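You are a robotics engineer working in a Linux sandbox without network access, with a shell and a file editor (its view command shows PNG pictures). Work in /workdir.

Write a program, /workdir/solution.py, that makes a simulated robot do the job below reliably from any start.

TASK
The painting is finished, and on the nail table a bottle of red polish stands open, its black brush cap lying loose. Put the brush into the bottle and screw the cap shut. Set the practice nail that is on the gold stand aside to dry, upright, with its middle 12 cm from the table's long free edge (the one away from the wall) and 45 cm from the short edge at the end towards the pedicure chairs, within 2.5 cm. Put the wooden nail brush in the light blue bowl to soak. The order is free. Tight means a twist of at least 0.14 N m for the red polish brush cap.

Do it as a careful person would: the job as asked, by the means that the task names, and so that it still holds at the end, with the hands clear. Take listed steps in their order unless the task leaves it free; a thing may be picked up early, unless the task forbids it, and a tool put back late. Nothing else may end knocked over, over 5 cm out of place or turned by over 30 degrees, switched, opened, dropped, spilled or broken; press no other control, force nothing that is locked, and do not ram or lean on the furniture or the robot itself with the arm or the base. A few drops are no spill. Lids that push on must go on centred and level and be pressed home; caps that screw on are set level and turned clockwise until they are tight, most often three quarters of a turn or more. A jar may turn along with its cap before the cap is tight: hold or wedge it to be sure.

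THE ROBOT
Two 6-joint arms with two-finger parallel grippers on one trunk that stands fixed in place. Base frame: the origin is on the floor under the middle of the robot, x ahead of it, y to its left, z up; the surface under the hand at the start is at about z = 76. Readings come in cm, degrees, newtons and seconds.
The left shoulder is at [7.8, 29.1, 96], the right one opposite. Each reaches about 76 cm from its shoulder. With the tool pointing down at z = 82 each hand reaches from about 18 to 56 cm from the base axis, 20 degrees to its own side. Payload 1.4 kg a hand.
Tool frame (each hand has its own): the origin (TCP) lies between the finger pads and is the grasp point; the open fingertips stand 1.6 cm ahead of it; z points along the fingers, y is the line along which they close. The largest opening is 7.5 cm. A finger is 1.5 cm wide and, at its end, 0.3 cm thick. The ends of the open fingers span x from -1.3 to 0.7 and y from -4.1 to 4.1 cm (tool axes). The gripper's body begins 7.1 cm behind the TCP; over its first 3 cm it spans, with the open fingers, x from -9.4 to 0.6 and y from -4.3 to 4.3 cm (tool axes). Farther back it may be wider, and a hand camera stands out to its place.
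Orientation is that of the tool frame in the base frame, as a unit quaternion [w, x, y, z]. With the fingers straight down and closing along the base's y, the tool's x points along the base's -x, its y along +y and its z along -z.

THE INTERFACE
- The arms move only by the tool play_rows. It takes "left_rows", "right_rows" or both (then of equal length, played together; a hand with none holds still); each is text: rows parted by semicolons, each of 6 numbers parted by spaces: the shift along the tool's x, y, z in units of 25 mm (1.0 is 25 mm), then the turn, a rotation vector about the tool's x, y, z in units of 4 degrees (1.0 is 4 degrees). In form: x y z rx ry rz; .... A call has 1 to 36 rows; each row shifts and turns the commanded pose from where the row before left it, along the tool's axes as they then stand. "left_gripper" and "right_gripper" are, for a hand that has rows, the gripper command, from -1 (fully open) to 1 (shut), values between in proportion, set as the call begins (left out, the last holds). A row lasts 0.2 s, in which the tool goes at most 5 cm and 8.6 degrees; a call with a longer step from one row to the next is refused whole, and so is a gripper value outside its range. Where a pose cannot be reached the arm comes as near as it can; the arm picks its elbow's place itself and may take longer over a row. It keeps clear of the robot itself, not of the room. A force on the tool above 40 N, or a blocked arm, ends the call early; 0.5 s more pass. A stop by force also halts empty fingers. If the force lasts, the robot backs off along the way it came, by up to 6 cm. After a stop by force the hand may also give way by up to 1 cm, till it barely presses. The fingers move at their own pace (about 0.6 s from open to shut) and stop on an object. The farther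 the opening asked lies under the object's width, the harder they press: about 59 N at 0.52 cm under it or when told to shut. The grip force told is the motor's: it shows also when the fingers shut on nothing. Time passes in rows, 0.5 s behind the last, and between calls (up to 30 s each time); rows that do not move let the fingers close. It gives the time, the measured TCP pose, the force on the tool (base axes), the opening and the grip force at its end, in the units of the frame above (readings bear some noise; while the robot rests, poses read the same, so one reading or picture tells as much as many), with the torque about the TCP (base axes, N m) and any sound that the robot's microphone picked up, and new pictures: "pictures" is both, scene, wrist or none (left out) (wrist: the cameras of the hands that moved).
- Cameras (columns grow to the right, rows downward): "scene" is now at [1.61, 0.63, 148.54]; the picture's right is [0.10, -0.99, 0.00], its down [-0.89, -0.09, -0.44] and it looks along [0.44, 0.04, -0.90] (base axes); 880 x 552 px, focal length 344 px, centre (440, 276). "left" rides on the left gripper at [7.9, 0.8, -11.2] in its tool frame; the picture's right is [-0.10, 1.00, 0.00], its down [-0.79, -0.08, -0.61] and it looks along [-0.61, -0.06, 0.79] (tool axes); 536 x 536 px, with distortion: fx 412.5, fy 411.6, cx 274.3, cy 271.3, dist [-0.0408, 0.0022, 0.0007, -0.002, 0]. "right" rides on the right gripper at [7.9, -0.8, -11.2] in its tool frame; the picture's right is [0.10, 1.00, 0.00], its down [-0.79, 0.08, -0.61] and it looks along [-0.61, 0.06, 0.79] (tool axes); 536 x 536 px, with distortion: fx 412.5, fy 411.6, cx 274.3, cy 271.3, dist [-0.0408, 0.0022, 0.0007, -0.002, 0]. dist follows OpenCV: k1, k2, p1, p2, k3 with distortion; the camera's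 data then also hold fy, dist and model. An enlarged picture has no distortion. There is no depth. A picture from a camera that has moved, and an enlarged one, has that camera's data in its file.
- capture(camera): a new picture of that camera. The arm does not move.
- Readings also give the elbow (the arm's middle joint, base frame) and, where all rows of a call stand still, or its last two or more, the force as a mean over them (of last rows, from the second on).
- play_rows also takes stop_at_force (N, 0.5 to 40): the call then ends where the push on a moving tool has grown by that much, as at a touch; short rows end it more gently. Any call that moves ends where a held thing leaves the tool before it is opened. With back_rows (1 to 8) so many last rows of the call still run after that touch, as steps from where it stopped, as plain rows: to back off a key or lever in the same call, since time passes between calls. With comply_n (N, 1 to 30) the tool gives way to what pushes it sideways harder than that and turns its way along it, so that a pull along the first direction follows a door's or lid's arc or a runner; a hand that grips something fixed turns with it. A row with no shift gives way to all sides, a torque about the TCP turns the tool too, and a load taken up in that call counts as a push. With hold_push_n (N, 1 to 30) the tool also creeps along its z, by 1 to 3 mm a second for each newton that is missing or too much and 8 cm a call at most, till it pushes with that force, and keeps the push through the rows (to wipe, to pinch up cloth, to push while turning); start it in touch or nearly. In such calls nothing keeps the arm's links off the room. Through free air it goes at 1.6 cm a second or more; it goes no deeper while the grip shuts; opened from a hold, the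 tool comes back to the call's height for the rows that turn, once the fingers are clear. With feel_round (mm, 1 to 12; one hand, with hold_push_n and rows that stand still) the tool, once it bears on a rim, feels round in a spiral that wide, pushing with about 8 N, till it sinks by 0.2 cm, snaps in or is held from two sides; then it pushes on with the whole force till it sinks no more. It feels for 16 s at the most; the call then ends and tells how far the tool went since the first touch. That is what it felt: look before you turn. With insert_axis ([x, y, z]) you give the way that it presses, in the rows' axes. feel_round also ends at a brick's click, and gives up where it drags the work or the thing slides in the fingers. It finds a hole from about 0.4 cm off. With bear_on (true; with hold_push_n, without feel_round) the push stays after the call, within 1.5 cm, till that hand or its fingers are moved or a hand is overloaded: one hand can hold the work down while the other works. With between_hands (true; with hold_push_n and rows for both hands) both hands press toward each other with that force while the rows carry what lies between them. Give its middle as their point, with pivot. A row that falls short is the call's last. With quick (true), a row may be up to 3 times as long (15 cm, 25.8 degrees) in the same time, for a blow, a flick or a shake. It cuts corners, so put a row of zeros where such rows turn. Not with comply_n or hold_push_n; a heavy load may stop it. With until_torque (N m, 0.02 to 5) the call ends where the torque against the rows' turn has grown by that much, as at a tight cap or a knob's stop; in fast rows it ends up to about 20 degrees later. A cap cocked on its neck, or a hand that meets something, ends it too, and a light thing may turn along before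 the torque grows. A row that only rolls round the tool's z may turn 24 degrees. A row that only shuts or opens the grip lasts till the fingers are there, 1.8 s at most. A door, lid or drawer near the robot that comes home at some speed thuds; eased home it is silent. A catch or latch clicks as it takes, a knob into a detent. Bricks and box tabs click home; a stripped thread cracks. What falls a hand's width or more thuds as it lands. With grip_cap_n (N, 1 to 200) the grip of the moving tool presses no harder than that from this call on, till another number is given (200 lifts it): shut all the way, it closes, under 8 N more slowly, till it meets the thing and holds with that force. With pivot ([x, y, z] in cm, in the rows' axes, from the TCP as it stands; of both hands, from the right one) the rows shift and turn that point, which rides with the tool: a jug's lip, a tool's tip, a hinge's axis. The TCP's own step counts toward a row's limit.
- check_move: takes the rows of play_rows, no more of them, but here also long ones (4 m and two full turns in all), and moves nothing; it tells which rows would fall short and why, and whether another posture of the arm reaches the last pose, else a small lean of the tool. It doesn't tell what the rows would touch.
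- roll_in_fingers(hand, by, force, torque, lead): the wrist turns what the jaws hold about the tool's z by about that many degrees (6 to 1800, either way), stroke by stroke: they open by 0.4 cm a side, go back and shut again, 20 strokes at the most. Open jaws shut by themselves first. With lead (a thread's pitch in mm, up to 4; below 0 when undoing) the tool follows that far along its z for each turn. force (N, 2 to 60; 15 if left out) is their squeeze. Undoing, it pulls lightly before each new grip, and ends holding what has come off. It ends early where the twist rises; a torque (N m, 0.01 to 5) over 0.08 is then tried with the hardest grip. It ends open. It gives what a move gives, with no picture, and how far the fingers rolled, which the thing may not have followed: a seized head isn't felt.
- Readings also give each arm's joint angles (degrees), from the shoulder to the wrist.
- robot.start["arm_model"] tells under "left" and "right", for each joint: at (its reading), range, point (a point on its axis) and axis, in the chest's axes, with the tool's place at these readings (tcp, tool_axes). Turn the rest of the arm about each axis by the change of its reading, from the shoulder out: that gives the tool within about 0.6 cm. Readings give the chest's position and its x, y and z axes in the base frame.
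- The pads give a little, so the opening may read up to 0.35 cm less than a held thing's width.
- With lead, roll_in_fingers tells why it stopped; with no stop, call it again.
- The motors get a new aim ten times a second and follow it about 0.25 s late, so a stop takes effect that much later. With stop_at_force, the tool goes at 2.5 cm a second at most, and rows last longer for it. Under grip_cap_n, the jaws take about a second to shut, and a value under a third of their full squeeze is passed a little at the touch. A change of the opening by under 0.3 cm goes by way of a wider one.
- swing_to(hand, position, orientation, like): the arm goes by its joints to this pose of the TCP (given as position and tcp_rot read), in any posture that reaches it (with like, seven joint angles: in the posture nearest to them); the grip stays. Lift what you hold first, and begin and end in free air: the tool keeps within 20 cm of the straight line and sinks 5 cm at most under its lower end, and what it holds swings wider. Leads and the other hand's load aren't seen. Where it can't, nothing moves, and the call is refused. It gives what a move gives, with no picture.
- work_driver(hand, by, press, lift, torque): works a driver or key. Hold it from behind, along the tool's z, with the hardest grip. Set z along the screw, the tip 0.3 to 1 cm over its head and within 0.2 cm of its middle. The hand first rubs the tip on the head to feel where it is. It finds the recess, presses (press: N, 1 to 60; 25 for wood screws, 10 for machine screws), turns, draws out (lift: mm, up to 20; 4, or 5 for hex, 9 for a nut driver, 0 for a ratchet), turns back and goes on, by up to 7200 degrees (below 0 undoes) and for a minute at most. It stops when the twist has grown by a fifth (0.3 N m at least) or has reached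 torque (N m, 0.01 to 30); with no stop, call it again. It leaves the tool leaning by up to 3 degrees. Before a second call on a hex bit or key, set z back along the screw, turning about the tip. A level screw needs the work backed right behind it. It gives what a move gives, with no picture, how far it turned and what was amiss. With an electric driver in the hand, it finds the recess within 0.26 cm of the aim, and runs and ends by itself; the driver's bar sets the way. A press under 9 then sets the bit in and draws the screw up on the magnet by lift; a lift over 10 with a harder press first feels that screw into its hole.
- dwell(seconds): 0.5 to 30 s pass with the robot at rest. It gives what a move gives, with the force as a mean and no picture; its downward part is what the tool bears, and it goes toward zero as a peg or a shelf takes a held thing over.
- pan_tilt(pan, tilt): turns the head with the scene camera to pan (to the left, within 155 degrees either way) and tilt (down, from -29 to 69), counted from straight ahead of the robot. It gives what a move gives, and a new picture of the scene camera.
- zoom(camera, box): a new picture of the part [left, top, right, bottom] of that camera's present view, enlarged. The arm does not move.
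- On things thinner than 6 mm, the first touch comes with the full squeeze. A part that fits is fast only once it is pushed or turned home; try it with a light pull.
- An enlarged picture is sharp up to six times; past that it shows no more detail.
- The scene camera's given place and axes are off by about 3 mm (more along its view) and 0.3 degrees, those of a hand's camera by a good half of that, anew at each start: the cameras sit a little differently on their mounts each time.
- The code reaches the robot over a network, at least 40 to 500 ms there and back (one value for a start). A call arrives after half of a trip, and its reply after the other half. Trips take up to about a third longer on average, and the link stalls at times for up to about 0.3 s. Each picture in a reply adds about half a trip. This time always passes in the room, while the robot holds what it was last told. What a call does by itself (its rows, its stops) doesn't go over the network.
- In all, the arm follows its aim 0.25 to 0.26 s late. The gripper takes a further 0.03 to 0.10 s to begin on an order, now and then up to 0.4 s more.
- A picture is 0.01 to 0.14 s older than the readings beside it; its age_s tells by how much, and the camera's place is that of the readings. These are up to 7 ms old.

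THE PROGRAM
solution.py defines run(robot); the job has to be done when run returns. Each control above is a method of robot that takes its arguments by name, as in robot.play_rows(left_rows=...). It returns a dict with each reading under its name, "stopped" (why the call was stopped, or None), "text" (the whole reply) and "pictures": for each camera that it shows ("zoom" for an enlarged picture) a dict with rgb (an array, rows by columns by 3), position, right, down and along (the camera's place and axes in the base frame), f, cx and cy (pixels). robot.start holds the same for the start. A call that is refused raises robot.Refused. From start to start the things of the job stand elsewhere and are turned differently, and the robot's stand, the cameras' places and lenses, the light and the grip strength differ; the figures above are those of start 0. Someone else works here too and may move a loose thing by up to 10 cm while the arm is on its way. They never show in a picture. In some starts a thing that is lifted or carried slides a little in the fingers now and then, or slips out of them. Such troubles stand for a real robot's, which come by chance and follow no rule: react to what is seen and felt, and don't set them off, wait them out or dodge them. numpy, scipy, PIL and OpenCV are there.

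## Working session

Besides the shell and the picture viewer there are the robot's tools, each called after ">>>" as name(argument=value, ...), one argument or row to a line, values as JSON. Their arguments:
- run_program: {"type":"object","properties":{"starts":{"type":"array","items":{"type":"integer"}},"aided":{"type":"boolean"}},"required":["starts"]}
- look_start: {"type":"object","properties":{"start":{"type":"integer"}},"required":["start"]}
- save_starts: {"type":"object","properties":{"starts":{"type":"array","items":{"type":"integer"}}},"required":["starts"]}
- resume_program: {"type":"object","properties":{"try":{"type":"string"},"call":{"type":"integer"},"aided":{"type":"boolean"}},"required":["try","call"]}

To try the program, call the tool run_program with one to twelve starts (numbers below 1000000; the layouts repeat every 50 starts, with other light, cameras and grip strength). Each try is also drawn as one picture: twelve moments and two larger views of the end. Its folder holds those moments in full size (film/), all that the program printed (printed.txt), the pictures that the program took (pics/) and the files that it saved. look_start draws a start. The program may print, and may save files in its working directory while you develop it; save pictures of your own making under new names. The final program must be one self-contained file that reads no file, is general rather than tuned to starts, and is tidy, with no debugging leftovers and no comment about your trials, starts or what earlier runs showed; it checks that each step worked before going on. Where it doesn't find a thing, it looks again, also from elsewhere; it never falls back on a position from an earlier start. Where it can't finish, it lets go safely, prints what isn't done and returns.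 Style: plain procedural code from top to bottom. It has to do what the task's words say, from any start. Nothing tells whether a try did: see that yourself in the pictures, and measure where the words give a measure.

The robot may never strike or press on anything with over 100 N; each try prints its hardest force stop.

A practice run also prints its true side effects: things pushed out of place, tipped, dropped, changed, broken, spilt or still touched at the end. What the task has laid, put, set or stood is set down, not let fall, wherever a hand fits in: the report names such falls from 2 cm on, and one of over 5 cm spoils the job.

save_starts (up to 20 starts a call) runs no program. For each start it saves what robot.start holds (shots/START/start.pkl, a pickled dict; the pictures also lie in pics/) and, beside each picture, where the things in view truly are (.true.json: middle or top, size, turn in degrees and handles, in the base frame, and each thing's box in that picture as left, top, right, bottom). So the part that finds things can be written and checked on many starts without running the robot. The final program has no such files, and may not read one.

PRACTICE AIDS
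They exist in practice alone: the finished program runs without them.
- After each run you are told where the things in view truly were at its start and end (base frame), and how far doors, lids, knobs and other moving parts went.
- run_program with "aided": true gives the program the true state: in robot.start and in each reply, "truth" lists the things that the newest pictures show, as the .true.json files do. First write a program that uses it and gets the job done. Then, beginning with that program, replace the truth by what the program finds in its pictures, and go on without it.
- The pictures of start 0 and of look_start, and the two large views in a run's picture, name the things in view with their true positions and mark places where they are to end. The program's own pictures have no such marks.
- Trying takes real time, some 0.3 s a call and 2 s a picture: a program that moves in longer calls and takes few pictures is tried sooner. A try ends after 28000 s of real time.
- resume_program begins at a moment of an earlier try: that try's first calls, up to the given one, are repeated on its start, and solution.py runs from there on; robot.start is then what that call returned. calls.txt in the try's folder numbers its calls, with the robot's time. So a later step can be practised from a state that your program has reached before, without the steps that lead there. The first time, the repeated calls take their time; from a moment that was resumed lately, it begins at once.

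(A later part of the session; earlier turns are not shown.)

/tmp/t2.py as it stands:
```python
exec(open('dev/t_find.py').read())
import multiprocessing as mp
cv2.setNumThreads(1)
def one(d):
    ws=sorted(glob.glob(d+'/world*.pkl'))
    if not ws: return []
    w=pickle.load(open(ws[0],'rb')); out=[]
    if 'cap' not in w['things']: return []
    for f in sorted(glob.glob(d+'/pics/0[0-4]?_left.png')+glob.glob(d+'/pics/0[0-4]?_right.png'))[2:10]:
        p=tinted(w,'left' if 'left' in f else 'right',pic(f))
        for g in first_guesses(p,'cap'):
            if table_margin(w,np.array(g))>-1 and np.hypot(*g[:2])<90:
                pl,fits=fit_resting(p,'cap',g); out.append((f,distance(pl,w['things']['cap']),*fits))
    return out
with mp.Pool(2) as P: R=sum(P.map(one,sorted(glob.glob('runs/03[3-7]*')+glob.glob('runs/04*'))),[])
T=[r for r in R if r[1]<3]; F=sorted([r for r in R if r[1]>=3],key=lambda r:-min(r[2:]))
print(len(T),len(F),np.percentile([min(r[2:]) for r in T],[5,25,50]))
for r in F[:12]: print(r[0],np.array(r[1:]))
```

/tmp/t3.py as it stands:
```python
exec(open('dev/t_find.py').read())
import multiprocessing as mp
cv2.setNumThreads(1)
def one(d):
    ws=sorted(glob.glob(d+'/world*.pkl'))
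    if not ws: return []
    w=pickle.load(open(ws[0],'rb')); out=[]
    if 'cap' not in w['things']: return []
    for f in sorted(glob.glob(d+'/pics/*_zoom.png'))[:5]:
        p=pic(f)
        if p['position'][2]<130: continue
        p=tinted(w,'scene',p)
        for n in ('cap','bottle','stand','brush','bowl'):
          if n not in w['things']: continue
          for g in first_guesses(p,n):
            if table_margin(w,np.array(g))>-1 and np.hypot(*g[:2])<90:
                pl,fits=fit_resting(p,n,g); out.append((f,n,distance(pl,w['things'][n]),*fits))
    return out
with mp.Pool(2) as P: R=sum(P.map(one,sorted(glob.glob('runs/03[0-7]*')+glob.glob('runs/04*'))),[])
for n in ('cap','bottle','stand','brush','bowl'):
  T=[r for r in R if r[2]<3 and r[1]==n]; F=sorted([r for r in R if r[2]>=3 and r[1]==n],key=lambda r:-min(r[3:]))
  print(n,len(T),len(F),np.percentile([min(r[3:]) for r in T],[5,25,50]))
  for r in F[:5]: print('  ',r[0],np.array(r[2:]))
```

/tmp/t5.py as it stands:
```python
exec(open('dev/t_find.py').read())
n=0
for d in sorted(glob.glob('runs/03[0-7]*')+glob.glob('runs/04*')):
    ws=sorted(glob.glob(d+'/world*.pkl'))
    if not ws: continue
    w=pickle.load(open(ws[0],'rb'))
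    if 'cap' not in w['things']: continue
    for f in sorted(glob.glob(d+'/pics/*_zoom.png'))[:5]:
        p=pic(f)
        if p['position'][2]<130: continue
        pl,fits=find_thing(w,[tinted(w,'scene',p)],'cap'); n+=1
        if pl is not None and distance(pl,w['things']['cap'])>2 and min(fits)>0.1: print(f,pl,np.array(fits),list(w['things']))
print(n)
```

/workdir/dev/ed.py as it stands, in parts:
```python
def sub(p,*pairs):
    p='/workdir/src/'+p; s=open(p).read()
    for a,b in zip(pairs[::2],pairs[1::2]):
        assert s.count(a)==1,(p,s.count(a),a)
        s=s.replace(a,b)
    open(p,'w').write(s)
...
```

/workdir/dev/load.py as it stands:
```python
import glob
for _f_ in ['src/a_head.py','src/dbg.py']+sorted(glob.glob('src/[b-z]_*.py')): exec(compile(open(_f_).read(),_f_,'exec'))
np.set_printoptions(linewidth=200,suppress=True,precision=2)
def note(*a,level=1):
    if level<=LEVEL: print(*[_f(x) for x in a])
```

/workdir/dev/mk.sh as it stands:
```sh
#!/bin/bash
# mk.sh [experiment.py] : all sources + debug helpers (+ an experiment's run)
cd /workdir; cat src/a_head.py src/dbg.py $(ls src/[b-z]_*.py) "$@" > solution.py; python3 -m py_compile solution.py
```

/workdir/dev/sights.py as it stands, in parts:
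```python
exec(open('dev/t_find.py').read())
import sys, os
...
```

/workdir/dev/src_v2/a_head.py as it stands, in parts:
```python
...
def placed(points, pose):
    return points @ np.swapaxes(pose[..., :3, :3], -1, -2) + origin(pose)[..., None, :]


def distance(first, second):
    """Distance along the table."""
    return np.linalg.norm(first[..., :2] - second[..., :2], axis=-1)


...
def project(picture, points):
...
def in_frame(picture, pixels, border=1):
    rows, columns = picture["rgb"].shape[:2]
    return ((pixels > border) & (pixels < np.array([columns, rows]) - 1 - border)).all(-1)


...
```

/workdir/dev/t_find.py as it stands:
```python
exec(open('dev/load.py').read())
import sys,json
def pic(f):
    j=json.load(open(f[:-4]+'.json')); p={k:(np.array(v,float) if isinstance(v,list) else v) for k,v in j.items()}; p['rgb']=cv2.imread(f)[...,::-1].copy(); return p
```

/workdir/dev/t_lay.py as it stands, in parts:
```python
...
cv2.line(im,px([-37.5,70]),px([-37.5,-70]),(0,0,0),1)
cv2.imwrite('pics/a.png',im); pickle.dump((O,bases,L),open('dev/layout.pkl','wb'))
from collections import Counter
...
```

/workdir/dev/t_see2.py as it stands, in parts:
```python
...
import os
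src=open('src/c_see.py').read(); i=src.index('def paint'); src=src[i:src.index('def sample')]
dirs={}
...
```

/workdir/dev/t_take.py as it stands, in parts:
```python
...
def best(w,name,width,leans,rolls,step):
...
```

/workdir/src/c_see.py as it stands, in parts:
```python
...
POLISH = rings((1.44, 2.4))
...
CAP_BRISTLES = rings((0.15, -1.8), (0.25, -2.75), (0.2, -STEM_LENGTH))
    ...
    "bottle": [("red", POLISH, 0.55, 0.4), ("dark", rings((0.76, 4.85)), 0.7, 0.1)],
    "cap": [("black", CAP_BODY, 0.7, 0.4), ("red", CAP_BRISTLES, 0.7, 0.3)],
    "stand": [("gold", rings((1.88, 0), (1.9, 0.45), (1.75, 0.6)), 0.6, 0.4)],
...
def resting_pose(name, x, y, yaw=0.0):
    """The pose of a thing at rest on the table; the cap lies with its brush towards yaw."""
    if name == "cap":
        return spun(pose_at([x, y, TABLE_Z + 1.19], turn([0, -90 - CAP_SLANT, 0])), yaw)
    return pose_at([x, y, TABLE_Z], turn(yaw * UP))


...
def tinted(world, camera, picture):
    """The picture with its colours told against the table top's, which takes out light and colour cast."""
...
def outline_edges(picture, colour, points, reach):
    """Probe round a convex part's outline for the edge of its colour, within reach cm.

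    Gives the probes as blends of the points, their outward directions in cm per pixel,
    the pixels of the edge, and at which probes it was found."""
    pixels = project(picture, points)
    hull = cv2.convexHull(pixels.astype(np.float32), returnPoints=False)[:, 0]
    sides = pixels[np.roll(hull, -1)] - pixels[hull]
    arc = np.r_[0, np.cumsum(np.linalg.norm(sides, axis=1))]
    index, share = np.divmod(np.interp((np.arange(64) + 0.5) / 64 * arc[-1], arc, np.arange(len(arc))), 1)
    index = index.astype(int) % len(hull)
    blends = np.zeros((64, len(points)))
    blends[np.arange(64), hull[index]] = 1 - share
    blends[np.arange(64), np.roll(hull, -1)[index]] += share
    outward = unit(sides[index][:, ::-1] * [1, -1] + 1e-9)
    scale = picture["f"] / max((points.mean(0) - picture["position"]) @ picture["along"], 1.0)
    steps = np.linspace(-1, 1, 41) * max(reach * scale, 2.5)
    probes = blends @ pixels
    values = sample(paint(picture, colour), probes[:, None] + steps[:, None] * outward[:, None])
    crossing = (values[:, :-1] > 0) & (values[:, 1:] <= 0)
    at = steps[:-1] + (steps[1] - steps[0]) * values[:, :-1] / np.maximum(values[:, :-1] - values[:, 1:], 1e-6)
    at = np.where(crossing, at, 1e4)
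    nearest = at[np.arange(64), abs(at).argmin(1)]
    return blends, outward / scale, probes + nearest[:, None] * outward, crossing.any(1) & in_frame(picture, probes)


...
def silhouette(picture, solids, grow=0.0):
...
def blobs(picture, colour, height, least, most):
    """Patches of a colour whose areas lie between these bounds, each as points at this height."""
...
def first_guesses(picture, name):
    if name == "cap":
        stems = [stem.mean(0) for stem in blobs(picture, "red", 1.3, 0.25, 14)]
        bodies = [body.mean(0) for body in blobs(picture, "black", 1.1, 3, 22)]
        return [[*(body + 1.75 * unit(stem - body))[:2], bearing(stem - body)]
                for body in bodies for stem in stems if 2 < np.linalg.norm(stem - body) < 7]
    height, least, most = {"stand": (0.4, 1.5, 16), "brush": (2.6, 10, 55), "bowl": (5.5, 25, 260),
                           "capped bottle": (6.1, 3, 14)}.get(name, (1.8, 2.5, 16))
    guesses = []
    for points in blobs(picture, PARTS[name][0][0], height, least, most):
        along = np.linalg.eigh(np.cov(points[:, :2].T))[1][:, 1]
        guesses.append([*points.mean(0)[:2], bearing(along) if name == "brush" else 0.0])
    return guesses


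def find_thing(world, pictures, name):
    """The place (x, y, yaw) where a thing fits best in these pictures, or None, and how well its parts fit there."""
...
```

>>> run_program(
  starts=[44,144,194,244,294],
  aided=true,
)

```text
start 44: the program ran to its end; ended at 297 s after 147 calls; force stops 0; side effects: none; picture: runs/045_start44/film.png
truly, at the start (base frame, cm): red polish middle [38.0, 7.2, 78.4], turned 11.0 degrees; practice nail on the gold stand middle [49.8, 4.3, 77.3], turned 91.0 degrees; nail table top [60.5, -2.5, 76.0], turned 0.0 degrees; nail brush middle [49.1, 21.9, 77.7], turned -71.0 degrees; soak bowl middle [34.0, -10.4, 78.8], turned 90.0 degrees; red polish brush cap middle [40.9, -6.0, 77.1], turned 16.0 degrees; pink polish brush cap middle [55.0, 5.0, 80.2], turned -90.0 degrees; pink polish middle [55.0, 5.0, 78.4], turned -90.0 degrees; coral polish brush cap middle [61.0, -2.0, 80.2], turned -70.0 degrees; coral polish middle [61.0, -2.0, 78.4], turned -70.0 degrees; nail lamp key middle [71.0, 25.0, 85.9], slid to -0.0 (shut 0.0, open 0.2); practice nail on the black stand middle [55.9, -26.0, 77.3], turned 0.0 degrees
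truly, at the end (base frame, cm): red polish middle [38.2, 7.0, 78.4], turned 10.0 degrees; practice nail on the gold stand middle [49.8, 4.3, 77.3], turned 91.0 degrees; nail table top [60.5, -2.5, 76.0], turned 0.0 degrees; nail brush middle [49.1, 21.9, 77.7], turned -71.0 degrees; soak bowl middle [31.5, -12.2, 78.8], turned 93.0 degrees
truly, parts that move: nail lamp key slides from 0 (shut) to 2 (open) mm: -0 at the start, -0 to -0 on the way, -0 at the end; sanitiser spray trigger turns from 0 (shut) to 20 (open) degrees: -0 at the start, -0 to -0 on the way, -0 at the end
cap on

start 144: the program ran to its end; ended at 246 s after 194 calls; force stops 0; side effects: none; picture: runs/045_start144/film.png
truly, at the start (base frame, cm): red polish middle [38.0, 7.2, 78.4], turned 11.0 degrees; practice nail on the gold stand middle [49.8, 4.3, 77.3], turned 91.0 degrees; nail table top [60.5, -2.5, 76.0], turned 0.0 degrees; nail brush middle [49.1, 21.9, 77.7], turned -71.0 degrees; soak bowl middle [34.0, -10.4, 78.8], turned 90.0 degrees; red polish brush cap middle [40.9, -6.0, 77.1], turned 16.0 degrees; pink polish brush cap middle [55.0, 5.0, 80.2], turned -90.0 degrees; pink polish middle [55.0, 5.0, 78.4], turned -90.0 degrees; practice nail on the grey stand middle [54.7, -18.5, 77.3], turned 0.0 degrees; coral polish brush cap middle [61.0, -2.0, 80.2], turned -70.0 degrees; coral polish middle [61.0, -2.0, 78.4], turned -70.0 degrees; nail lamp key middle [71.0, 25.0, 85.9], slid to -0.0 (shut 0.0, open 0.2); practice nail on the black stand middle [55.9, -26.0, 77.3], turned 0.0 degrees
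truly, at the end (base frame, cm): red polish middle [38.0, 7.2, 78.4], turned 10.0 degrees; practice nail on the gold stand middle [49.8, 4.3, 77.3], turned 91.0 degrees; nail table top [60.5, -2.5, 76.0], turned 0.0 degrees; nail brush middle [49.1, 21.9, 77.7], turned -71.0 degrees; soak bowl middle [30.6, -6.9, 78.8], turned 93.0 degrees
truly, parts that move: nail lamp key slides from 0 (shut) to 2 (open) mm: -0 at the start, -0 to -0 on the way, -0 at the end; sanitiser spray trigger turns from 0 (shut) to 20 (open) degrees: -0 at the start, -0 to -0 on the way, -0 at the end
Setback in screwing the red polish shut: the bowl is no longer where it was.
cap on

start 194: the program ran to its end; ended at 282 s after 169 calls; force stops 0; side effects: none; picture: runs/045_start194/film.png
truly, at the start (base frame, cm): red polish middle [38.0, 7.2, 78.4], turned 11.0 degrees; practice nail on the gold stand middle [49.8, 4.3, 77.3], turned 91.0 degrees; nail table top [60.5, -2.5, 76.0], turned 0.0 degrees; nail brush middle [49.1, 21.9, 77.7], turned -71.0 degrees; soak bowl middle [34.0, -10.4, 78.8], turned 90.0 degrees; red polish brush cap middle [40.9, -6.0, 77.1], turned 16.0 degrees; pink polish brush cap middle [55.0, 5.0, 80.2], turned -90.0 degrees; pink polish middle [55.0, 5.0, 78.4], turned -90.0 degrees; practice nail on the grey stand middle [54.7, -18.5, 77.3], turned 0.0 degrees; coral polish brush cap middle [61.0, -2.0, 80.2], turned -70.0 degrees; coral polish middle [61.0, -2.0, 78.4], turned -70.0 degrees; practice nail on the black stand middle [55.9, -26.0, 77.3], turned 0.0 degrees; nail lamp key middle [71.0, 25.0, 85.9], slid to -0.0 (shut 0.0, open 0.2)
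truly, at the end (base frame, cm): red polish middle [37.9, 7.4, 78.4], turned 10.0 degrees; practice nail on the gold stand middle [49.8, 4.3, 77.3], turned 91.0 degrees; nail table top [60.5, -2.5, 76.0], turned 0.0 degrees; nail brush middle [49.1, 21.9, 77.7], turned -71.0 degrees; soak bowl middle [36.8, -18.2, 78.8], turned 93.0 degrees
truly, parts that move: nail lamp key slides from 0 (shut) to 2 (open) mm: -0 at the start, -0 to -0 on the way, -0 at the end; sanitiser spray trigger turns from 0 (shut) to 20 (open) degrees: -0 at the start, -0 to -0 on the way, -0 at the end
Setback in screwing the red polish shut: the bowl is no longer where it was.
cap on

start 244: the program ran to its end; ended at 244 s after 144 calls; force stops 0; side effects: none; picture: runs/045_start244/film.png
truly, at the start (base frame, cm): red polish middle [38.0, 7.2, 78.4], turned 11.0 degrees; practice nail on the gold stand middle [49.8, 4.3, 77.3], turned 91.0 degrees; nail table top [60.5, -2.5, 76.0], turned 0.0 degrees; nail brush middle [49.1, 21.9, 77.7], turned -71.0 degrees; soak bowl middle [34.0, -10.4, 78.8], turned 90.0 degrees; red polish brush cap middle [40.9, -6.0, 77.1], turned 16.0 degrees; pink polish brush cap middle [55.0, 5.0, 80.2], turned -90.0 degrees; pink polish middle [55.0, 5.0, 78.4], turned -90.0 degrees; coral polish brush cap middle [61.0, -2.0, 80.2], turned -70.0 degrees; practice nail on the grey stand middle [54.7, -18.5, 77.3], turned 0.0 degrees; coral polish middle [61.0, -2.0, 78.4], turned -70.0 degrees; nail lamp key middle [71.0, 25.0, 85.9], slid to -0.0 (shut 0.0, open 0.2); practice nail on the black stand middle [55.9, -26.0, 77.3], turned 0.0 degrees
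truly, at the end (base frame, cm): red polish middle [38.0, 7.3, 78.4], turned 11.0 degrees; practice nail on the gold stand middle [49.8, 4.3, 77.3], turned 91.0 degrees; nail table top [60.5, -2.5, 76.0], turned 0.0 degrees; nail brush middle [49.1, 21.9, 77.7], turned -71.0 degrees; soak bowl middle [31.4, -12.1, 78.8], turned 92.0 degrees
truly, parts that move: nail lamp key slides from 0 (shut) to 2 (open) mm: -0 at the start, -0 to -0 on the way, -0 at the end; sanitiser spray trigger turns from 0 (shut) to 20 (open) degrees: -0 at the start, -0 to -0 on the way, -0 at the end
cap on

start 294: the program ran to its end; ended at 321 s after 158 calls; force stops 0; side effects: soak bowl was pushed out of place; picture: runs/045_start294/film.png
truly, at the start (base frame, cm): red polish middle [38.0, 7.2, 78.4], turned 11.0 degrees; practice nail on the gold stand middle [49.8, 4.3, 77.3], turned 91.0 degrees; nail table top [60.5, -2.5, 76.0], turned 0.0 degrees; nail brush middle [49.1, 21.9, 77.7], turned -71.0 degrees; soak bowl middle [34.0, -10.4, 78.8], turned 90.0 degrees; red polish brush cap middle [40.9, -6.0, 77.1], turned 16.0 degrees; pink polish brush cap middle [55.0, 5.0, 80.2], turned -90.0 degrees; pink polish middle [55.0, 5.0, 78.4], turned -90.0 degrees; practice nail on the grey stand middle [54.7, -18.5, 77.3], turned 0.0 degrees; coral polish brush cap middle [61.0, -2.0, 80.2], turned -70.0 degrees; coral polish middle [61.0, -2.0, 78.4], turned -70.0 degrees; practice nail on the black stand middle [55.9, -26.0, 77.3], turned 0.0 degrees
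truly, at the end (base frame, cm): red polish middle [38.0, 7.2, 78.4], turned 11.0 degrees; practice nail on the gold stand middle [49.8, 4.3, 77.3], turned 91.0 degrees; nail table top [60.5, -2.5, 76.0], turned 0.0 degrees; nail brush middle [49.1, 21.9, 77.7], turned -71.0 degrees; soak bowl middle [34.1, -17.5, 78.8], turned 87.0 degrees
truly, parts that move: nail lamp key slides from 0 (shut) to 2 (open) mm: -0 at the start, -0 to -0 on the way, -0 at the end; sanitiser spray trigger turns from 0 (shut) to 20 (open) degrees: -0 at the start, -0 to -0 on the way, -0 at the end
Setback in screwing the red polish shut: the bowl is no longer where it was.
Setback in screwing the red polish shut: the cap is not found.
Not done: screwing the red polish shut.
```

```bash
cd /workdir; for s in 294 194 144; do echo == $s; grep -Ev "^look|dab|  move|drive|part|bare|travel" runs/045_start$s/more.txt | cut -c1-190 | head -30; done
```

```text
== 294
survey | pink bottle [55.1 5.5] [1.33] | coral bottle [61.2 -1.4] [1.45] | bottle [38.4 7.7] [1.19 1.43] | stand [50.3 4.8] [1.22] | brush [49.4 22.5] [1.04] | bowl [34.4 -10.] [1.43] | cap 
 room bottle [1.85 3.2 0.] 1.58 51.15
 room bottle [0. 3.7 0.] 1.58 49.09
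 room bowl [-1.85 3.2 0.] 1.58 6.42
 room bowl [-3.2 1.85 0.] 1.58 4.13
 room bowl [-3.7 0. 0.] 1.58 3.75
 room bowl [-3.2 -1.85 0.] 1.58 3.72
  again bowl [0. 0.07 -1.06] [0.92]
 grip bowl 0.95 [0.11 -0.27 -0.19]
 eased bowl [0.65 -0.38 0.45] [0.33 -0.26 0.45] [(31.2, -12.4, 78.9, 87.0, 2)]
survey | cap [41.2 -5.4] [1.38 1.36] | bowl [31.7 -11.9] [1.43] missing []
plan cap inf 11.66 [4.44 5.17] [1.58 1.58]
 relay left [180. 28. -12. 0.] [40. 35. 77.19] 3.60
SETBACK 117.40 the bowl is no longer where it was
survey | bowl [34.6 -17.] [1.43] missing []
plan cap inf 9.47 [3.25 2.37] [1.58 1.58]
 relay right [0. 0. 0. 0.] [50. -10. 77.19] 3.89
  again cap [0.01 0.19 1.03] [1.14 1.29]
 grip cap 2.05 [0.04 0.02 0.43]
 down [0.07 0.01 0.42]
survey missing ['cap']
SETBACK 241.20 the cap is not found
survey missing []
END [(38.0, 7.2, 78.4, 11.0, 0), None]
== 194
survey | pink bottle [54.8 5.] [1.41] | coral bottle [60.9 -2.] [1.41] | bottle [38.2 7.2] [1.16 1.43] | stand [50.1 4.3] [1.2] | brush [49.3 21.9] [1.25] | bowl [34.2 -10.4] [1.43] | cap [4
 room bottle [1.85 3.2 0.] 1.58 50.65
 room bottle [0. 3.7 0.] 1.58 48.64
 room bowl [-3.2 1.85 0.] 1.58 4.64
 room bowl [-3.7 0. 0.] 1.58 3.96
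 room bowl [-3.2 -1.85 0.] 1.58 3.72
SETBACK 112.10 the bowl is no longer where it was
survey | bowl [37. -18.2] [1.43] missing []
plan cap inf 9.38 [3.4 2.17] [1.58 1.58]
 relay right [0. 0. 0. 0.] [40. -5. 77.19] 4.03
  again cap [0.03 -0.03 1.2] [1.18 1.29]
 grip cap 2.08 [-0.07 0.04 0.38]
 down [-0.35 -0.19 0.79]
survey | cap [39.3 -5.3] [1.43 1.34] missing []
 direct cap right [180. -33. 0. 0.] 3.80
  again cap [0.12 -0.04 -0.77] [1.43 1.21]
 grip cap 2.06 [0.11 0.07 0.46]
 in hand [-0.24 0.09 0.06 -0.24 -1.98 0.33] [0.34 0.5] tilt 93.46 [(39.1, -5.0, 79.0, -124.0, 96)]
 in hand [-0.07 0.09 0.35 -0.16 -1.08 0.17] [0.64 0.53] tilt 1.02 [(34.9, 6.0, 82.9, 137.0, 2)]
 rough [0.25 0.14 -0.06] 0.69
 sight [0.03 0.03 0.03] 0.53 [-4.04 -1.74 8.09]
 entered [-0.03 0.14 0.15]
 rough [0.08 0.05 -0.03] 0.67
 sight [0.01 0.02 -0.] 0.61 [-0.91 -0.53 7.31]
 pushed 0.91 true depth 0.00 side 0.00 z 80.6 tilts 1 1
 rough [0.45 0.4 -0.17] 0.66
 sight [-0.03 0.12 0.02] 0.48 [-0.86 -0.43 5.76]
survey | capped bottle [38.2 7.4] [1.14 2.66] missing ['bottle', 'cap']
END [(37.9, 7.4, 78.4, 10.0, 0), None]
== 144
survey | pink bottle [54.4 5.1] [1.37] | coral bottle [60.4 -1.9] [1.45] | bottle [37.8 7.2] [1.22 1.41] | stand [49.6 4.4] [1.12] | brush [48.8 21.9] [1.67] | bowl [33.9 -10.3] [1.41] | cap
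 room bottle [1.85 3.2 0.] 1.58 50.94
 room bottle [0. 3.7 0.] 1.58 48.91
 room bowl [-3.2 1.85 0.] 1.58 4.34
 room bowl [-3.7 0. 0.] 1.58 3.96
 room bowl [-3.2 -1.85 0.] 1.58 3.72
  again bowl [0.02 -0.01 3.3] [0.94]
 grip bowl 0.76 [0.17 -0.47 0.3]
 eased bowl [1.03 -0.14 0.26] [0.15 -0.36 0.28] [(31.6, -12.5, 79.0, 93.0, 4)]
survey | bowl [31.5 -12.2] [1.41] missing []
plan cap inf 12.06 [4.81 6.11] [1.58 1.58]
 relay left [180. 28. -12. 0.] [40. 35. 77.19] 3.60
SETBACK 116.60 the bowl is no longer where it was
survey | bowl [30.6 -6.9] [1.43] missing []
plan cap 9.63 10.99 [8.07 4.45] [1.58 1.7]
 direct cap right [180. -33. 0. 0.] 9.63
  again cap [0.04 0.07 0.93] [1.03 1.23]
 grip cap 2.08 [0.06 0.12 -0.26]
 in hand [-0.11 0.2 -0.07 -0.48 -0.58 0.68] [0.3 0.92] tilt 94.66 [(41.0, -6.1, 79.3, 12.0, 96)]
 in hand [0.04 -0.05 -0.11 -0.65 -0.85 1.21] [0.55 0.5] tilt 1.03 [(35.3, 7.1, 83.3, 114.0, 1)]
 rough [0.15 0.49 -0.05] 0.94
 sight [-0.01 0.41 -0.01] 0.58 [-3.21 -0.18 8.35]
 entered [-0.03 -0.06 -0.11]
 rough [0.35 -0.02 -0.14] 0.84
 sight [0.03 -0.03 -0.03] 0.55 [-0.63 -0.13 6.97]
 entered [0.03 -0.08 -0.18]
 rough [0.42 0.05 -0.22] 0.72
 sight [-0.01 0.02 -0.05] 0.42 [-0.52 -0.2 6.92]
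 entered [0.07 0.01 -0.03]
 rough [0.47 -0.02 -0.18] 0.73
```

View /workdir/runs/045_start294/film.png

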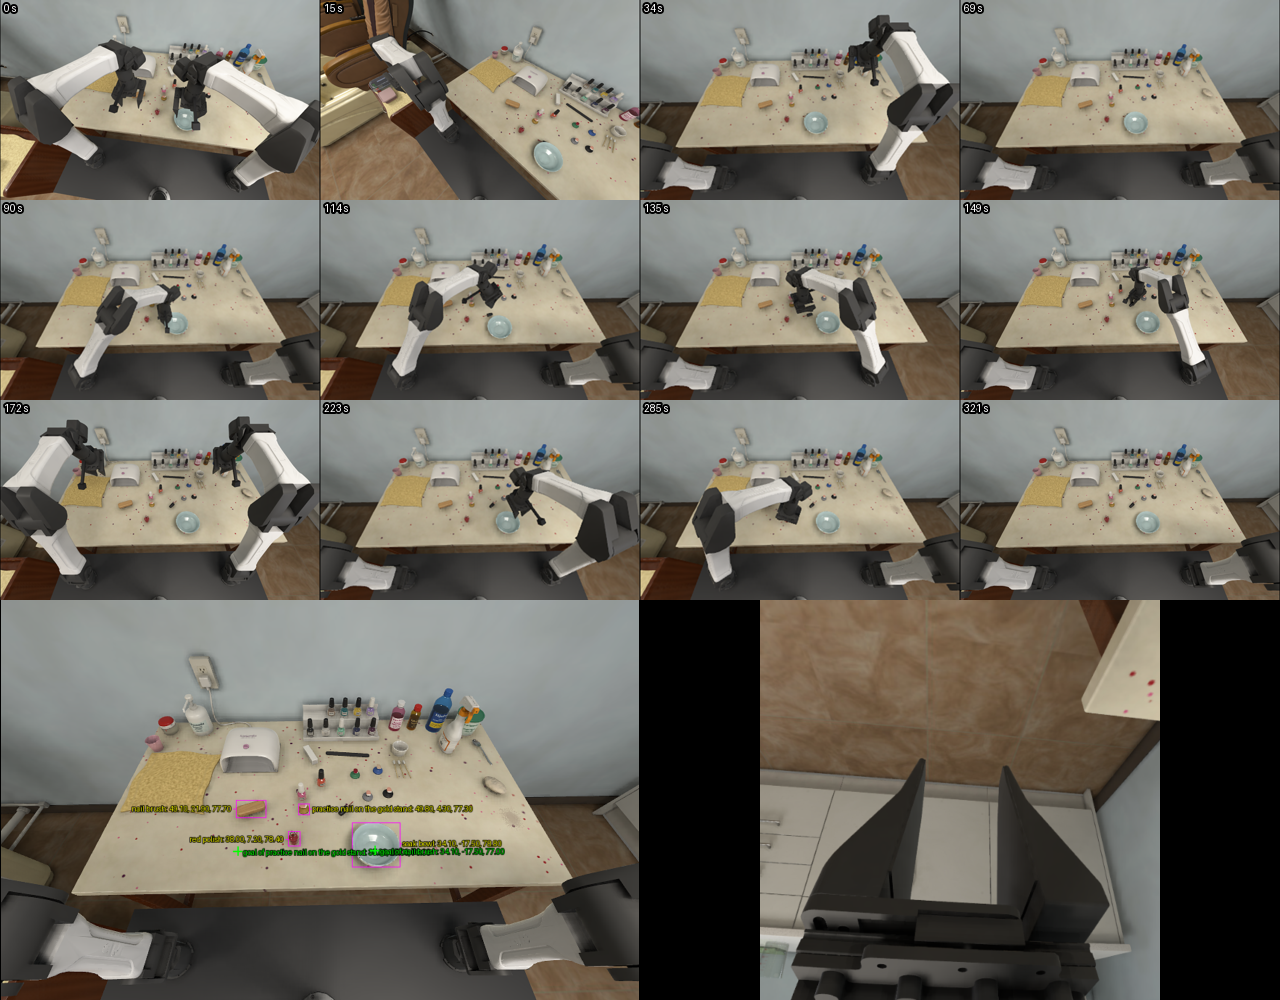

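```bash
cd /workdir; ls runs/045_start294/pics/*.png | tail -42 | xargs -n1 basename | tr '\n' ' '; cat > /tmp/t6.py <<'EOF'
exec(open('dev/t_find.py').read())
d=sys.argv[1]; w=pickle.load(open(sorted(glob.glob(d+'/world*.pkl'))[-1],'rb')); ims=[]
at=np.array([float(sys.argv[2]),float(sys.argv[3]),77])
for f in sorted(glob.glob(d+'/pics/*.png'))[-int(sys.argv[4]):]:
    p=pic(f); cam='left' if 'left' in f else 'right' if 'right' in f else 'scene'
    c=project(p,at)
    if not in_frame(p,c) or 'scene' in f: continue
    p=tinted(w,cam,p)
    print(f[-14:],[b.mean(0)[:2] for b in blobs(p,'red',1.3,0.25,14) if distance(b.mean(0),at)<7],[b.mean(0)[:2] for b in blobs(p,'black',1.1,3,22) if distance(b.mean(0),at)<7],find_thing(w,[p],'cap'))
    im=p['rgb'][...,::-1].copy(); r=7*p['f']/np.linalg.norm(at-p['position'])
    im=cv2.resize(cv2.getRectSubPix(im,(int(2*r),int(2*r)),tuple(c)),(300,300)); cv2.putText(im,f[-14:],(2,12),0,0.45,(255,0,0),1); ims.append(im)
ims=ims[:8]
while len(ims)%4: ims.append(0*ims[0])
cv2.imwrite('pics/a.png',np.vstack([np.hstack(ims[i:i+4]) for i in range(0,len(ims),4)]))
EOF
python3 /tmp/t6.py runs/045_start294 48 -8 22
```

```text
095_right.png 102_scene.png 103_zoom.png 104_zoom.png 105_zoom.png 106_zoom.png 107_zoom.png 111_scene.png 112_zoom.png 113_zoom.png 114_zoom.png 115_zoom.png 120_right.png 124_left.png 126_left.png 129_left.png 131_left.png 135_right.png 137_right.png 139_right.png 142_right.png 144_scene.png 145_zoom.png 146_zoom.png 147_zoom.png 148_zoom.png 149_zoom.png 152_scene.png 153_zoom.png 154_zoom.png 155_zoom.png 156_zoom.png 161_right.png 164_left.png 167_left.png 169_left.png 171_left.png 175_right.png 177_right.png 179_right.png 181_right.png 184_scene.png /142_right.png [] [array([ 47.92, -10.  ])] (None, [0.0])
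s/145_zoom.png [] [array([48.89, -8.85])] (None, [0.0])
s/146_zoom.png [] [array([48.89, -8.87])] (None, [0.0])
s/147_zoom.png [] [array([48.89, -8.9 ])] (None, [0.0])
s/148_zoom.png [] [array([48.89, -8.89])] (None, [0.0])
s/149_zoom.png [] [array([48.72, -8.6 ])] (None, [0.0])
s/153_zoom.png [] [array([48.87, -8.85])] (None, [0.0])
s/154_zoom.png [] [array([48.87, -8.88])] (None, [0.0])
s/155_zoom.png [] [array([48.88, -8.88])] (None, [0.0])
s/156_zoom.png [] [array([48.88, -8.88])] (None, [0.0])
/161_right.png [array([ 50.14, -11.81])] [array([ 48.08, -10.01])] (array([ 49.47, -11.16, -42.07]), [np.float64(1.049107142857143), np.float64(0.1280737704918033)])
s/164_left.png [] [] (None, [0.0])
s/169_left.png [] [array([ 48.6 , -10.73])] (None, [0.0])
/175_right.png [] [] (None, [0.0])
/177_right.png [array([ 50.21, -10.85])] [array([48.35, -9.14])] (array([ 49.48, -10.36, -46.46]), [np.float64(1.049107142857143), np.float64(0.0)])
/181_right.png [] [array([47.94, -9.96])] (None, [0.0])
```

View /workdir/pics/a.png

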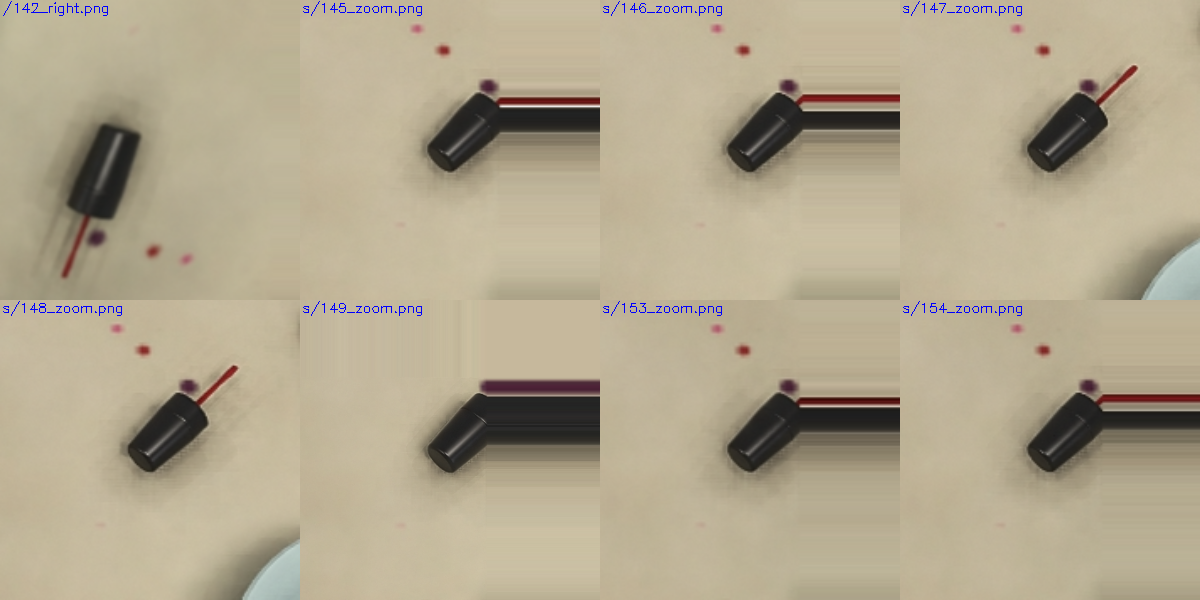

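```bash
cd /workdir; cat > /tmp/t7.py <<'EOF'
exec(open('dev/t_find.py').read())
rows=[]
for d in sorted(glob.glob('runs/03[0-7]*')+glob.glob('runs/04*')):
    ws=sorted(glob.glob(d+'/world*.pkl'))
    if not ws: continue
    w=pickle.load(open(ws[0],'rb')); best={}
    fs=sorted(glob.glob(d+'/pics/*_zoom.png'))[:5]
    if '045_start294' in d: fs+=[d+'/pics/147_zoom.png']; w['things']['cap']=np.array([50.1,-10.1,-45])
    for f in fs:
        p=pic(f)
        if p['position'][2]<130: continue
        p=tinted(w,'scene',p)
        for n in ('cap','bottle','pink bottle','coral bottle'):
            if n not in w['things']: continue
            m=silhouette(p,[placed(CAP_BRISTLES if n=='cap' else POLISH,resting_pose(n,*w['things'][n]))],0.3*(n=='cap'))&(p['colours'][...,0]>0.33)
            if m.sum()>len(best.get(n,[])): best[n]=p['colours'][m]
    r=[np.r_[np.median(best[n][:,0]),np.median(best[n][:,1]/best[n][:,0])] if n in best else [np.nan]*2 for n in ('cap','bottle','pink bottle','coral bottle')]
    rows.append((d[5:],np.r_[w['tints']['scene'],np.ravel(r)]))
A=np.array([r[1] for r in rows]); print(np.nanpercentile(A,[0,5,50,95,100],axis=0))
for n,r in sorted(rows,key=lambda r:r[1][4] if r[1][4]==r[1][4] else .2)[:4]+sorted(rows,key=lambda r:r[1][4] if r[1][4]==r[1][4] else .2)[-4:]+[r for r in rows if '294' in r[0]]: print(n,r)
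EOF
python3 /tmp/t7.py
```

```text
[[-0.06 -0.21  5.01  0.46  0.03  0.69  0.17  0.53  0.63  0.59 -0.2 ]
 [-0.01 -0.19  5.12  0.49  0.07  0.72  0.17  0.53  0.64  0.6  -0.16]
 [ 0.04 -0.13  5.24  0.73  0.16  0.81  0.2   0.55  0.66  0.62 -0.1 ]
 [ 0.08 -0.08  5.42  0.88  0.2   0.89  0.23  0.57  0.68  0.65 -0.08]
 [ 0.15 -0.05  5.56  1.02  0.22  0.94  0.26  0.57  0.69  0.67 -0.06]]
045_start294 [ 0.06 -0.16  5.42  0.67  0.03  0.82  0.22  0.53  0.66  0.62 -0.1 ]
037_start18 [ 0.06 -0.18  5.23  0.57  0.06  0.86  0.18  0.55  0.65  0.63 -0.11]
044_start246 [ 0.15 -0.21  5.36  0.55  0.07  0.8   0.2   0.56  0.66  0.64 -0.1 ]
035_start39 [ 0.08 -0.17  5.21  0.77  0.07  0.78  0.22  0.57  0.67  0.66 -0.12]
037_start22 [-0.03 -0.07  5.21  0.75  0.2   0.84  0.17  0.54  0.65  0.6  -0.11]
045_start144 [ 0.02 -0.14  5.22  0.84  0.2   0.83  0.21  0.54  0.65  0.62 -0.09]
045_start244 [ 0.05 -0.15  5.39  0.84  0.21  0.78  0.23  0.54  0.66  0.62 -0.09]
045_start44 [-0.01 -0.13  5.24  0.84  0.22  0.81  0.23  0.53  0.64  0.62 -0.09]
045_start294 [ 0.06 -0.16  5.42  0.67  0.03  0.82  0.22  0.53  0.66  0.62 -0.1 ]
```

```bash
cd /workdir; cat > /tmp/ed3.py <<'EOF'
exec(open('/workdir/dev/ed.py').read())
sub('c_see.py','("red", CAP_BRISTLES','("reddish", CAP_BRISTLES','blobs(picture, "red", 1.3','blobs(picture, "reddish", 1.3')
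EOF
python3 /tmp/ed3.py; python3 /tmp/t5.py; python3 /tmp/t2.py; python3 /tmp/t3.py | head -1; python3 /tmp/t6.py runs/045_start294 48 -8 22 | sed 's/np.float64//g' | cut -c1-200
```

```text
305
171 17 [0.55 0.71 1.  ]
runs/033_start2/pics/022_left.png [4.79 1.12 1.21]
runs/033_start21/pics/022_left.png [4.79 1.07 1.21]
runs/036_start27/pics/033_right.png [3.19 1.   1.32]
runs/033_start2/pics/017_left.png [6.08 0.96 1.18]
runs/034_start9/pics/023_left.png [3.12 0.85 1.18]
runs/034_start20/pics/039_left.png [6.9  0.8  1.07]
runs/036_start15/pics/017_left.png [3.05 0.67 0.83]
runs/036_start6/pics/022_left.png [7.65 0.69 0.42]
runs/034_start19/pics/045_right.png [24.33  0.92  0.29]
runs/033_start28/pics/037_right.png [22.67  0.94  0.27]
runs/034_start28/pics/037_right.png [22.67  0.94  0.27]
runs/044_start94/pics/028_left.png [21.53  0.89  0.25]
cap 219 250 [0.6  0.99 1.18]
/142_right.png [] [array([ 47.92, -10.  ])] (array([ 49.04, -11.07, -46.04]), [(0.8482142857142858), (0.625)])
s/145_zoom.png [] [array([48.89, -8.85])] (None, [0.0])
s/146_zoom.png [] [array([48.89, -8.87])] (None, [0.0])
s/147_zoom.png [] [array([48.89, -8.9 ])] (array([ 50.04,  -9.99, -44.98]), [(1.4285714285714286), (1.1160714285714286)])
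s/148_zoom.png [] [array([48.89, -8.89])] (array([ 50.04,  -9.99, -44.95]), [(1.4285714285714286), (1.1160714285714286)])
s/149_zoom.png [] [array([48.72, -8.6 ])] (None, [0.0])
s/153_zoom.png [] [array([48.87, -8.85])] (None, [0.0])
s/154_zoom.png [] [array([48.87, -8.88])] (None, [0.0])
s/155_zoom.png [] [array([48.88, -8.88])] (array([ 50.04, -10.  , -44.87]), [(1.4285714285714286), (1.049107142857143)])
s/156_zoom.png [] [array([48.88, -8.88])] (array([ 50.04, -10.01, -44.83]), [(1.4285714285714286), (1.0044642857142858)])
/161_right.png [array([ 50.14, -11.81])] [array([ 48.08, -10.01])] (array([ 49.46, -11.14, -41.57]), [(1.049107142857143), (0.5357142857142857)])
s/164_left.png [] [] (None, [0.0])
s/169_left.png [] [array([ 48.6 , -10.73])] (array([ 49.7 , -11.94, -47.86]), [(1.361607142857143), (0.8705357142857143)])
/175_right.png [] [] (None, [0.0])
/177_right.png [array([ 50.21, -10.85])] [array([48.35, -9.14])] (array([ 49.48, -10.36, -46.48]), [(1.0714285714285714), (0.0)])
/181_right.png [] [array([47.94, -9.96])] (array([ 49.05, -11.03, -46.02]), [(0.8482142857142858), (0.6026785714285715)])
```

```bash
cd /workdir; N=30 python3 dev/t_dab.py 9 045 2>/dev/null; grep -E "pushed|entered|in hand" runs/045_start144/more.txt
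```

```text
runs/045_start144 1 16
   0 off [0. 0.] ab [0.03 0.01] 0.69 be [0.27 0.13] 0.58 true [0.08 0.12] z 81.2 tilt 1 3
   1 off [-0.05 -0.01] ab [-0.09 -0.12] 1.00 be [-0.03 -0.06] 0.56 true [-0.18 -0.13] z 81.2 tilt 1 2
   2 off [-0.04 0.04] ab [-0.07 0.05] 0.92 be [0.06 0.13] 0.58 true [-0.12 0.08] z 81.1 tilt 1 0
   3 off [-0.19 0.02] ab [-0.22 0.15] 0.88 be [-0.12 0.01] 0.57 true [-0.2 -0.03] z 81.2 tilt 1 1
   4 off [0.08 -0.06] ab [0.03 -0.08] 0.83 be [0.11 0.13] 0.56 true [-0.02 0.1] z 81.1 tilt 1 0
   0 off [0. 0.] ab [0.13 0.31] 1.10 be [0.28 0.24] 0.55 true [0.06 0.21] z 81.2 tilt 0 2
   1 off [0. 0.] ab [-0.06 -0.17] 0.63 be [-0.04 -0.01] 0.62 true [-0.18 -0.13] z 81.1 tilt 1 1
   2 off [0.07 0.01] ab [0.07 -0.06] 0.96 be [0.08 0.1] 0.59 true [-0.1 -0.02] z 81.2 tilt 1 1
   3 off [-0.11 0.05] ab [-0.18 -0.01] 0.69 be [-0.13 0.07] 0.59 true [-0.2 -0.03] z 81.1 tilt 1 0
   4 off [0.21 -0.02] ab [0.16 -0.] 1.15 be [0.3 0.1] 0.56 true [-0.02 0.1] z 81.1 tilt 1 1
   5 off [-0.02 0.1] ab [-0.05 0.37] 0.96 be [0.15 0.17] 0.60 true [0.08 0.12] z 81.1 tilt 1 2
   6 off [-0.05 0.09] ab [-0.13 0.06] 0.80 be [-0.02 0.05] 0.61 true [-0.1 -0.02] z 81.1 tilt 1 1
   7 off [0.14 -0.1] ab [0.15 -0.27] 0.75 be [0.09 -0.18] 0.60 true [-0.06 -0.21] z 81.1 tilt 1 0
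   8 off [0.17 -0.07] ab [0.07 -0.19] 0.88 be [0.15 -0.05] 0.60 true [0.02 -0.1] z 81.1 tilt 1 0
   9 off [-0.24 -0.07] ab [-0.1 -0.01] 1.18 be [-0.08 -0.] 0.60 true [-0.18 -0.13] z 81.1 tilt 1 1
   0 off [0. 0.] ab [-0.06 -0.12] 0.77 be [0.06 0.04] 0.02 true [0. 0.] z 80.6 tilt 1 1
0 1 [ 0.13  0.02  0.06  0.09 -0.17  0.13  0.16  0.11] in 4 [0.12 0.18] miss 4 [0.31 0.32 0.36 0.4  0.41]
1 2 [ 0.08  0.1   0.07  0.06 -0.2  -0.    0.19  0.05] in 4 [0.05 0.1 ] miss 18 [0.1  0.11 0.17 0.22 0.4 ]
 in hand [-0.11 0.2 -0.07 -0.48 -0.58 0.68] [0.3 0.92] tilt 94.66 [(41.0, -6.1, 79.3, 12.0, 96)]
 in hand [0.04 -0.05 -0.11 -0.65 -0.85 1.21] [0.55 0.5] tilt 1.03 [(35.3, 7.1, 83.3, 114.0, 1)]
 entered [-0.03 -0.06 -0.11]
 entered [0.03 -0.08 -0.18]
 entered [0.07 0.01 -0.03]
 pushed 0.86 true depth 0.00 side 0.00 z 80.6 tilts 1 1
```

```bash
cd /workdir; dev/mk.sh
```

```text
(no output)
```

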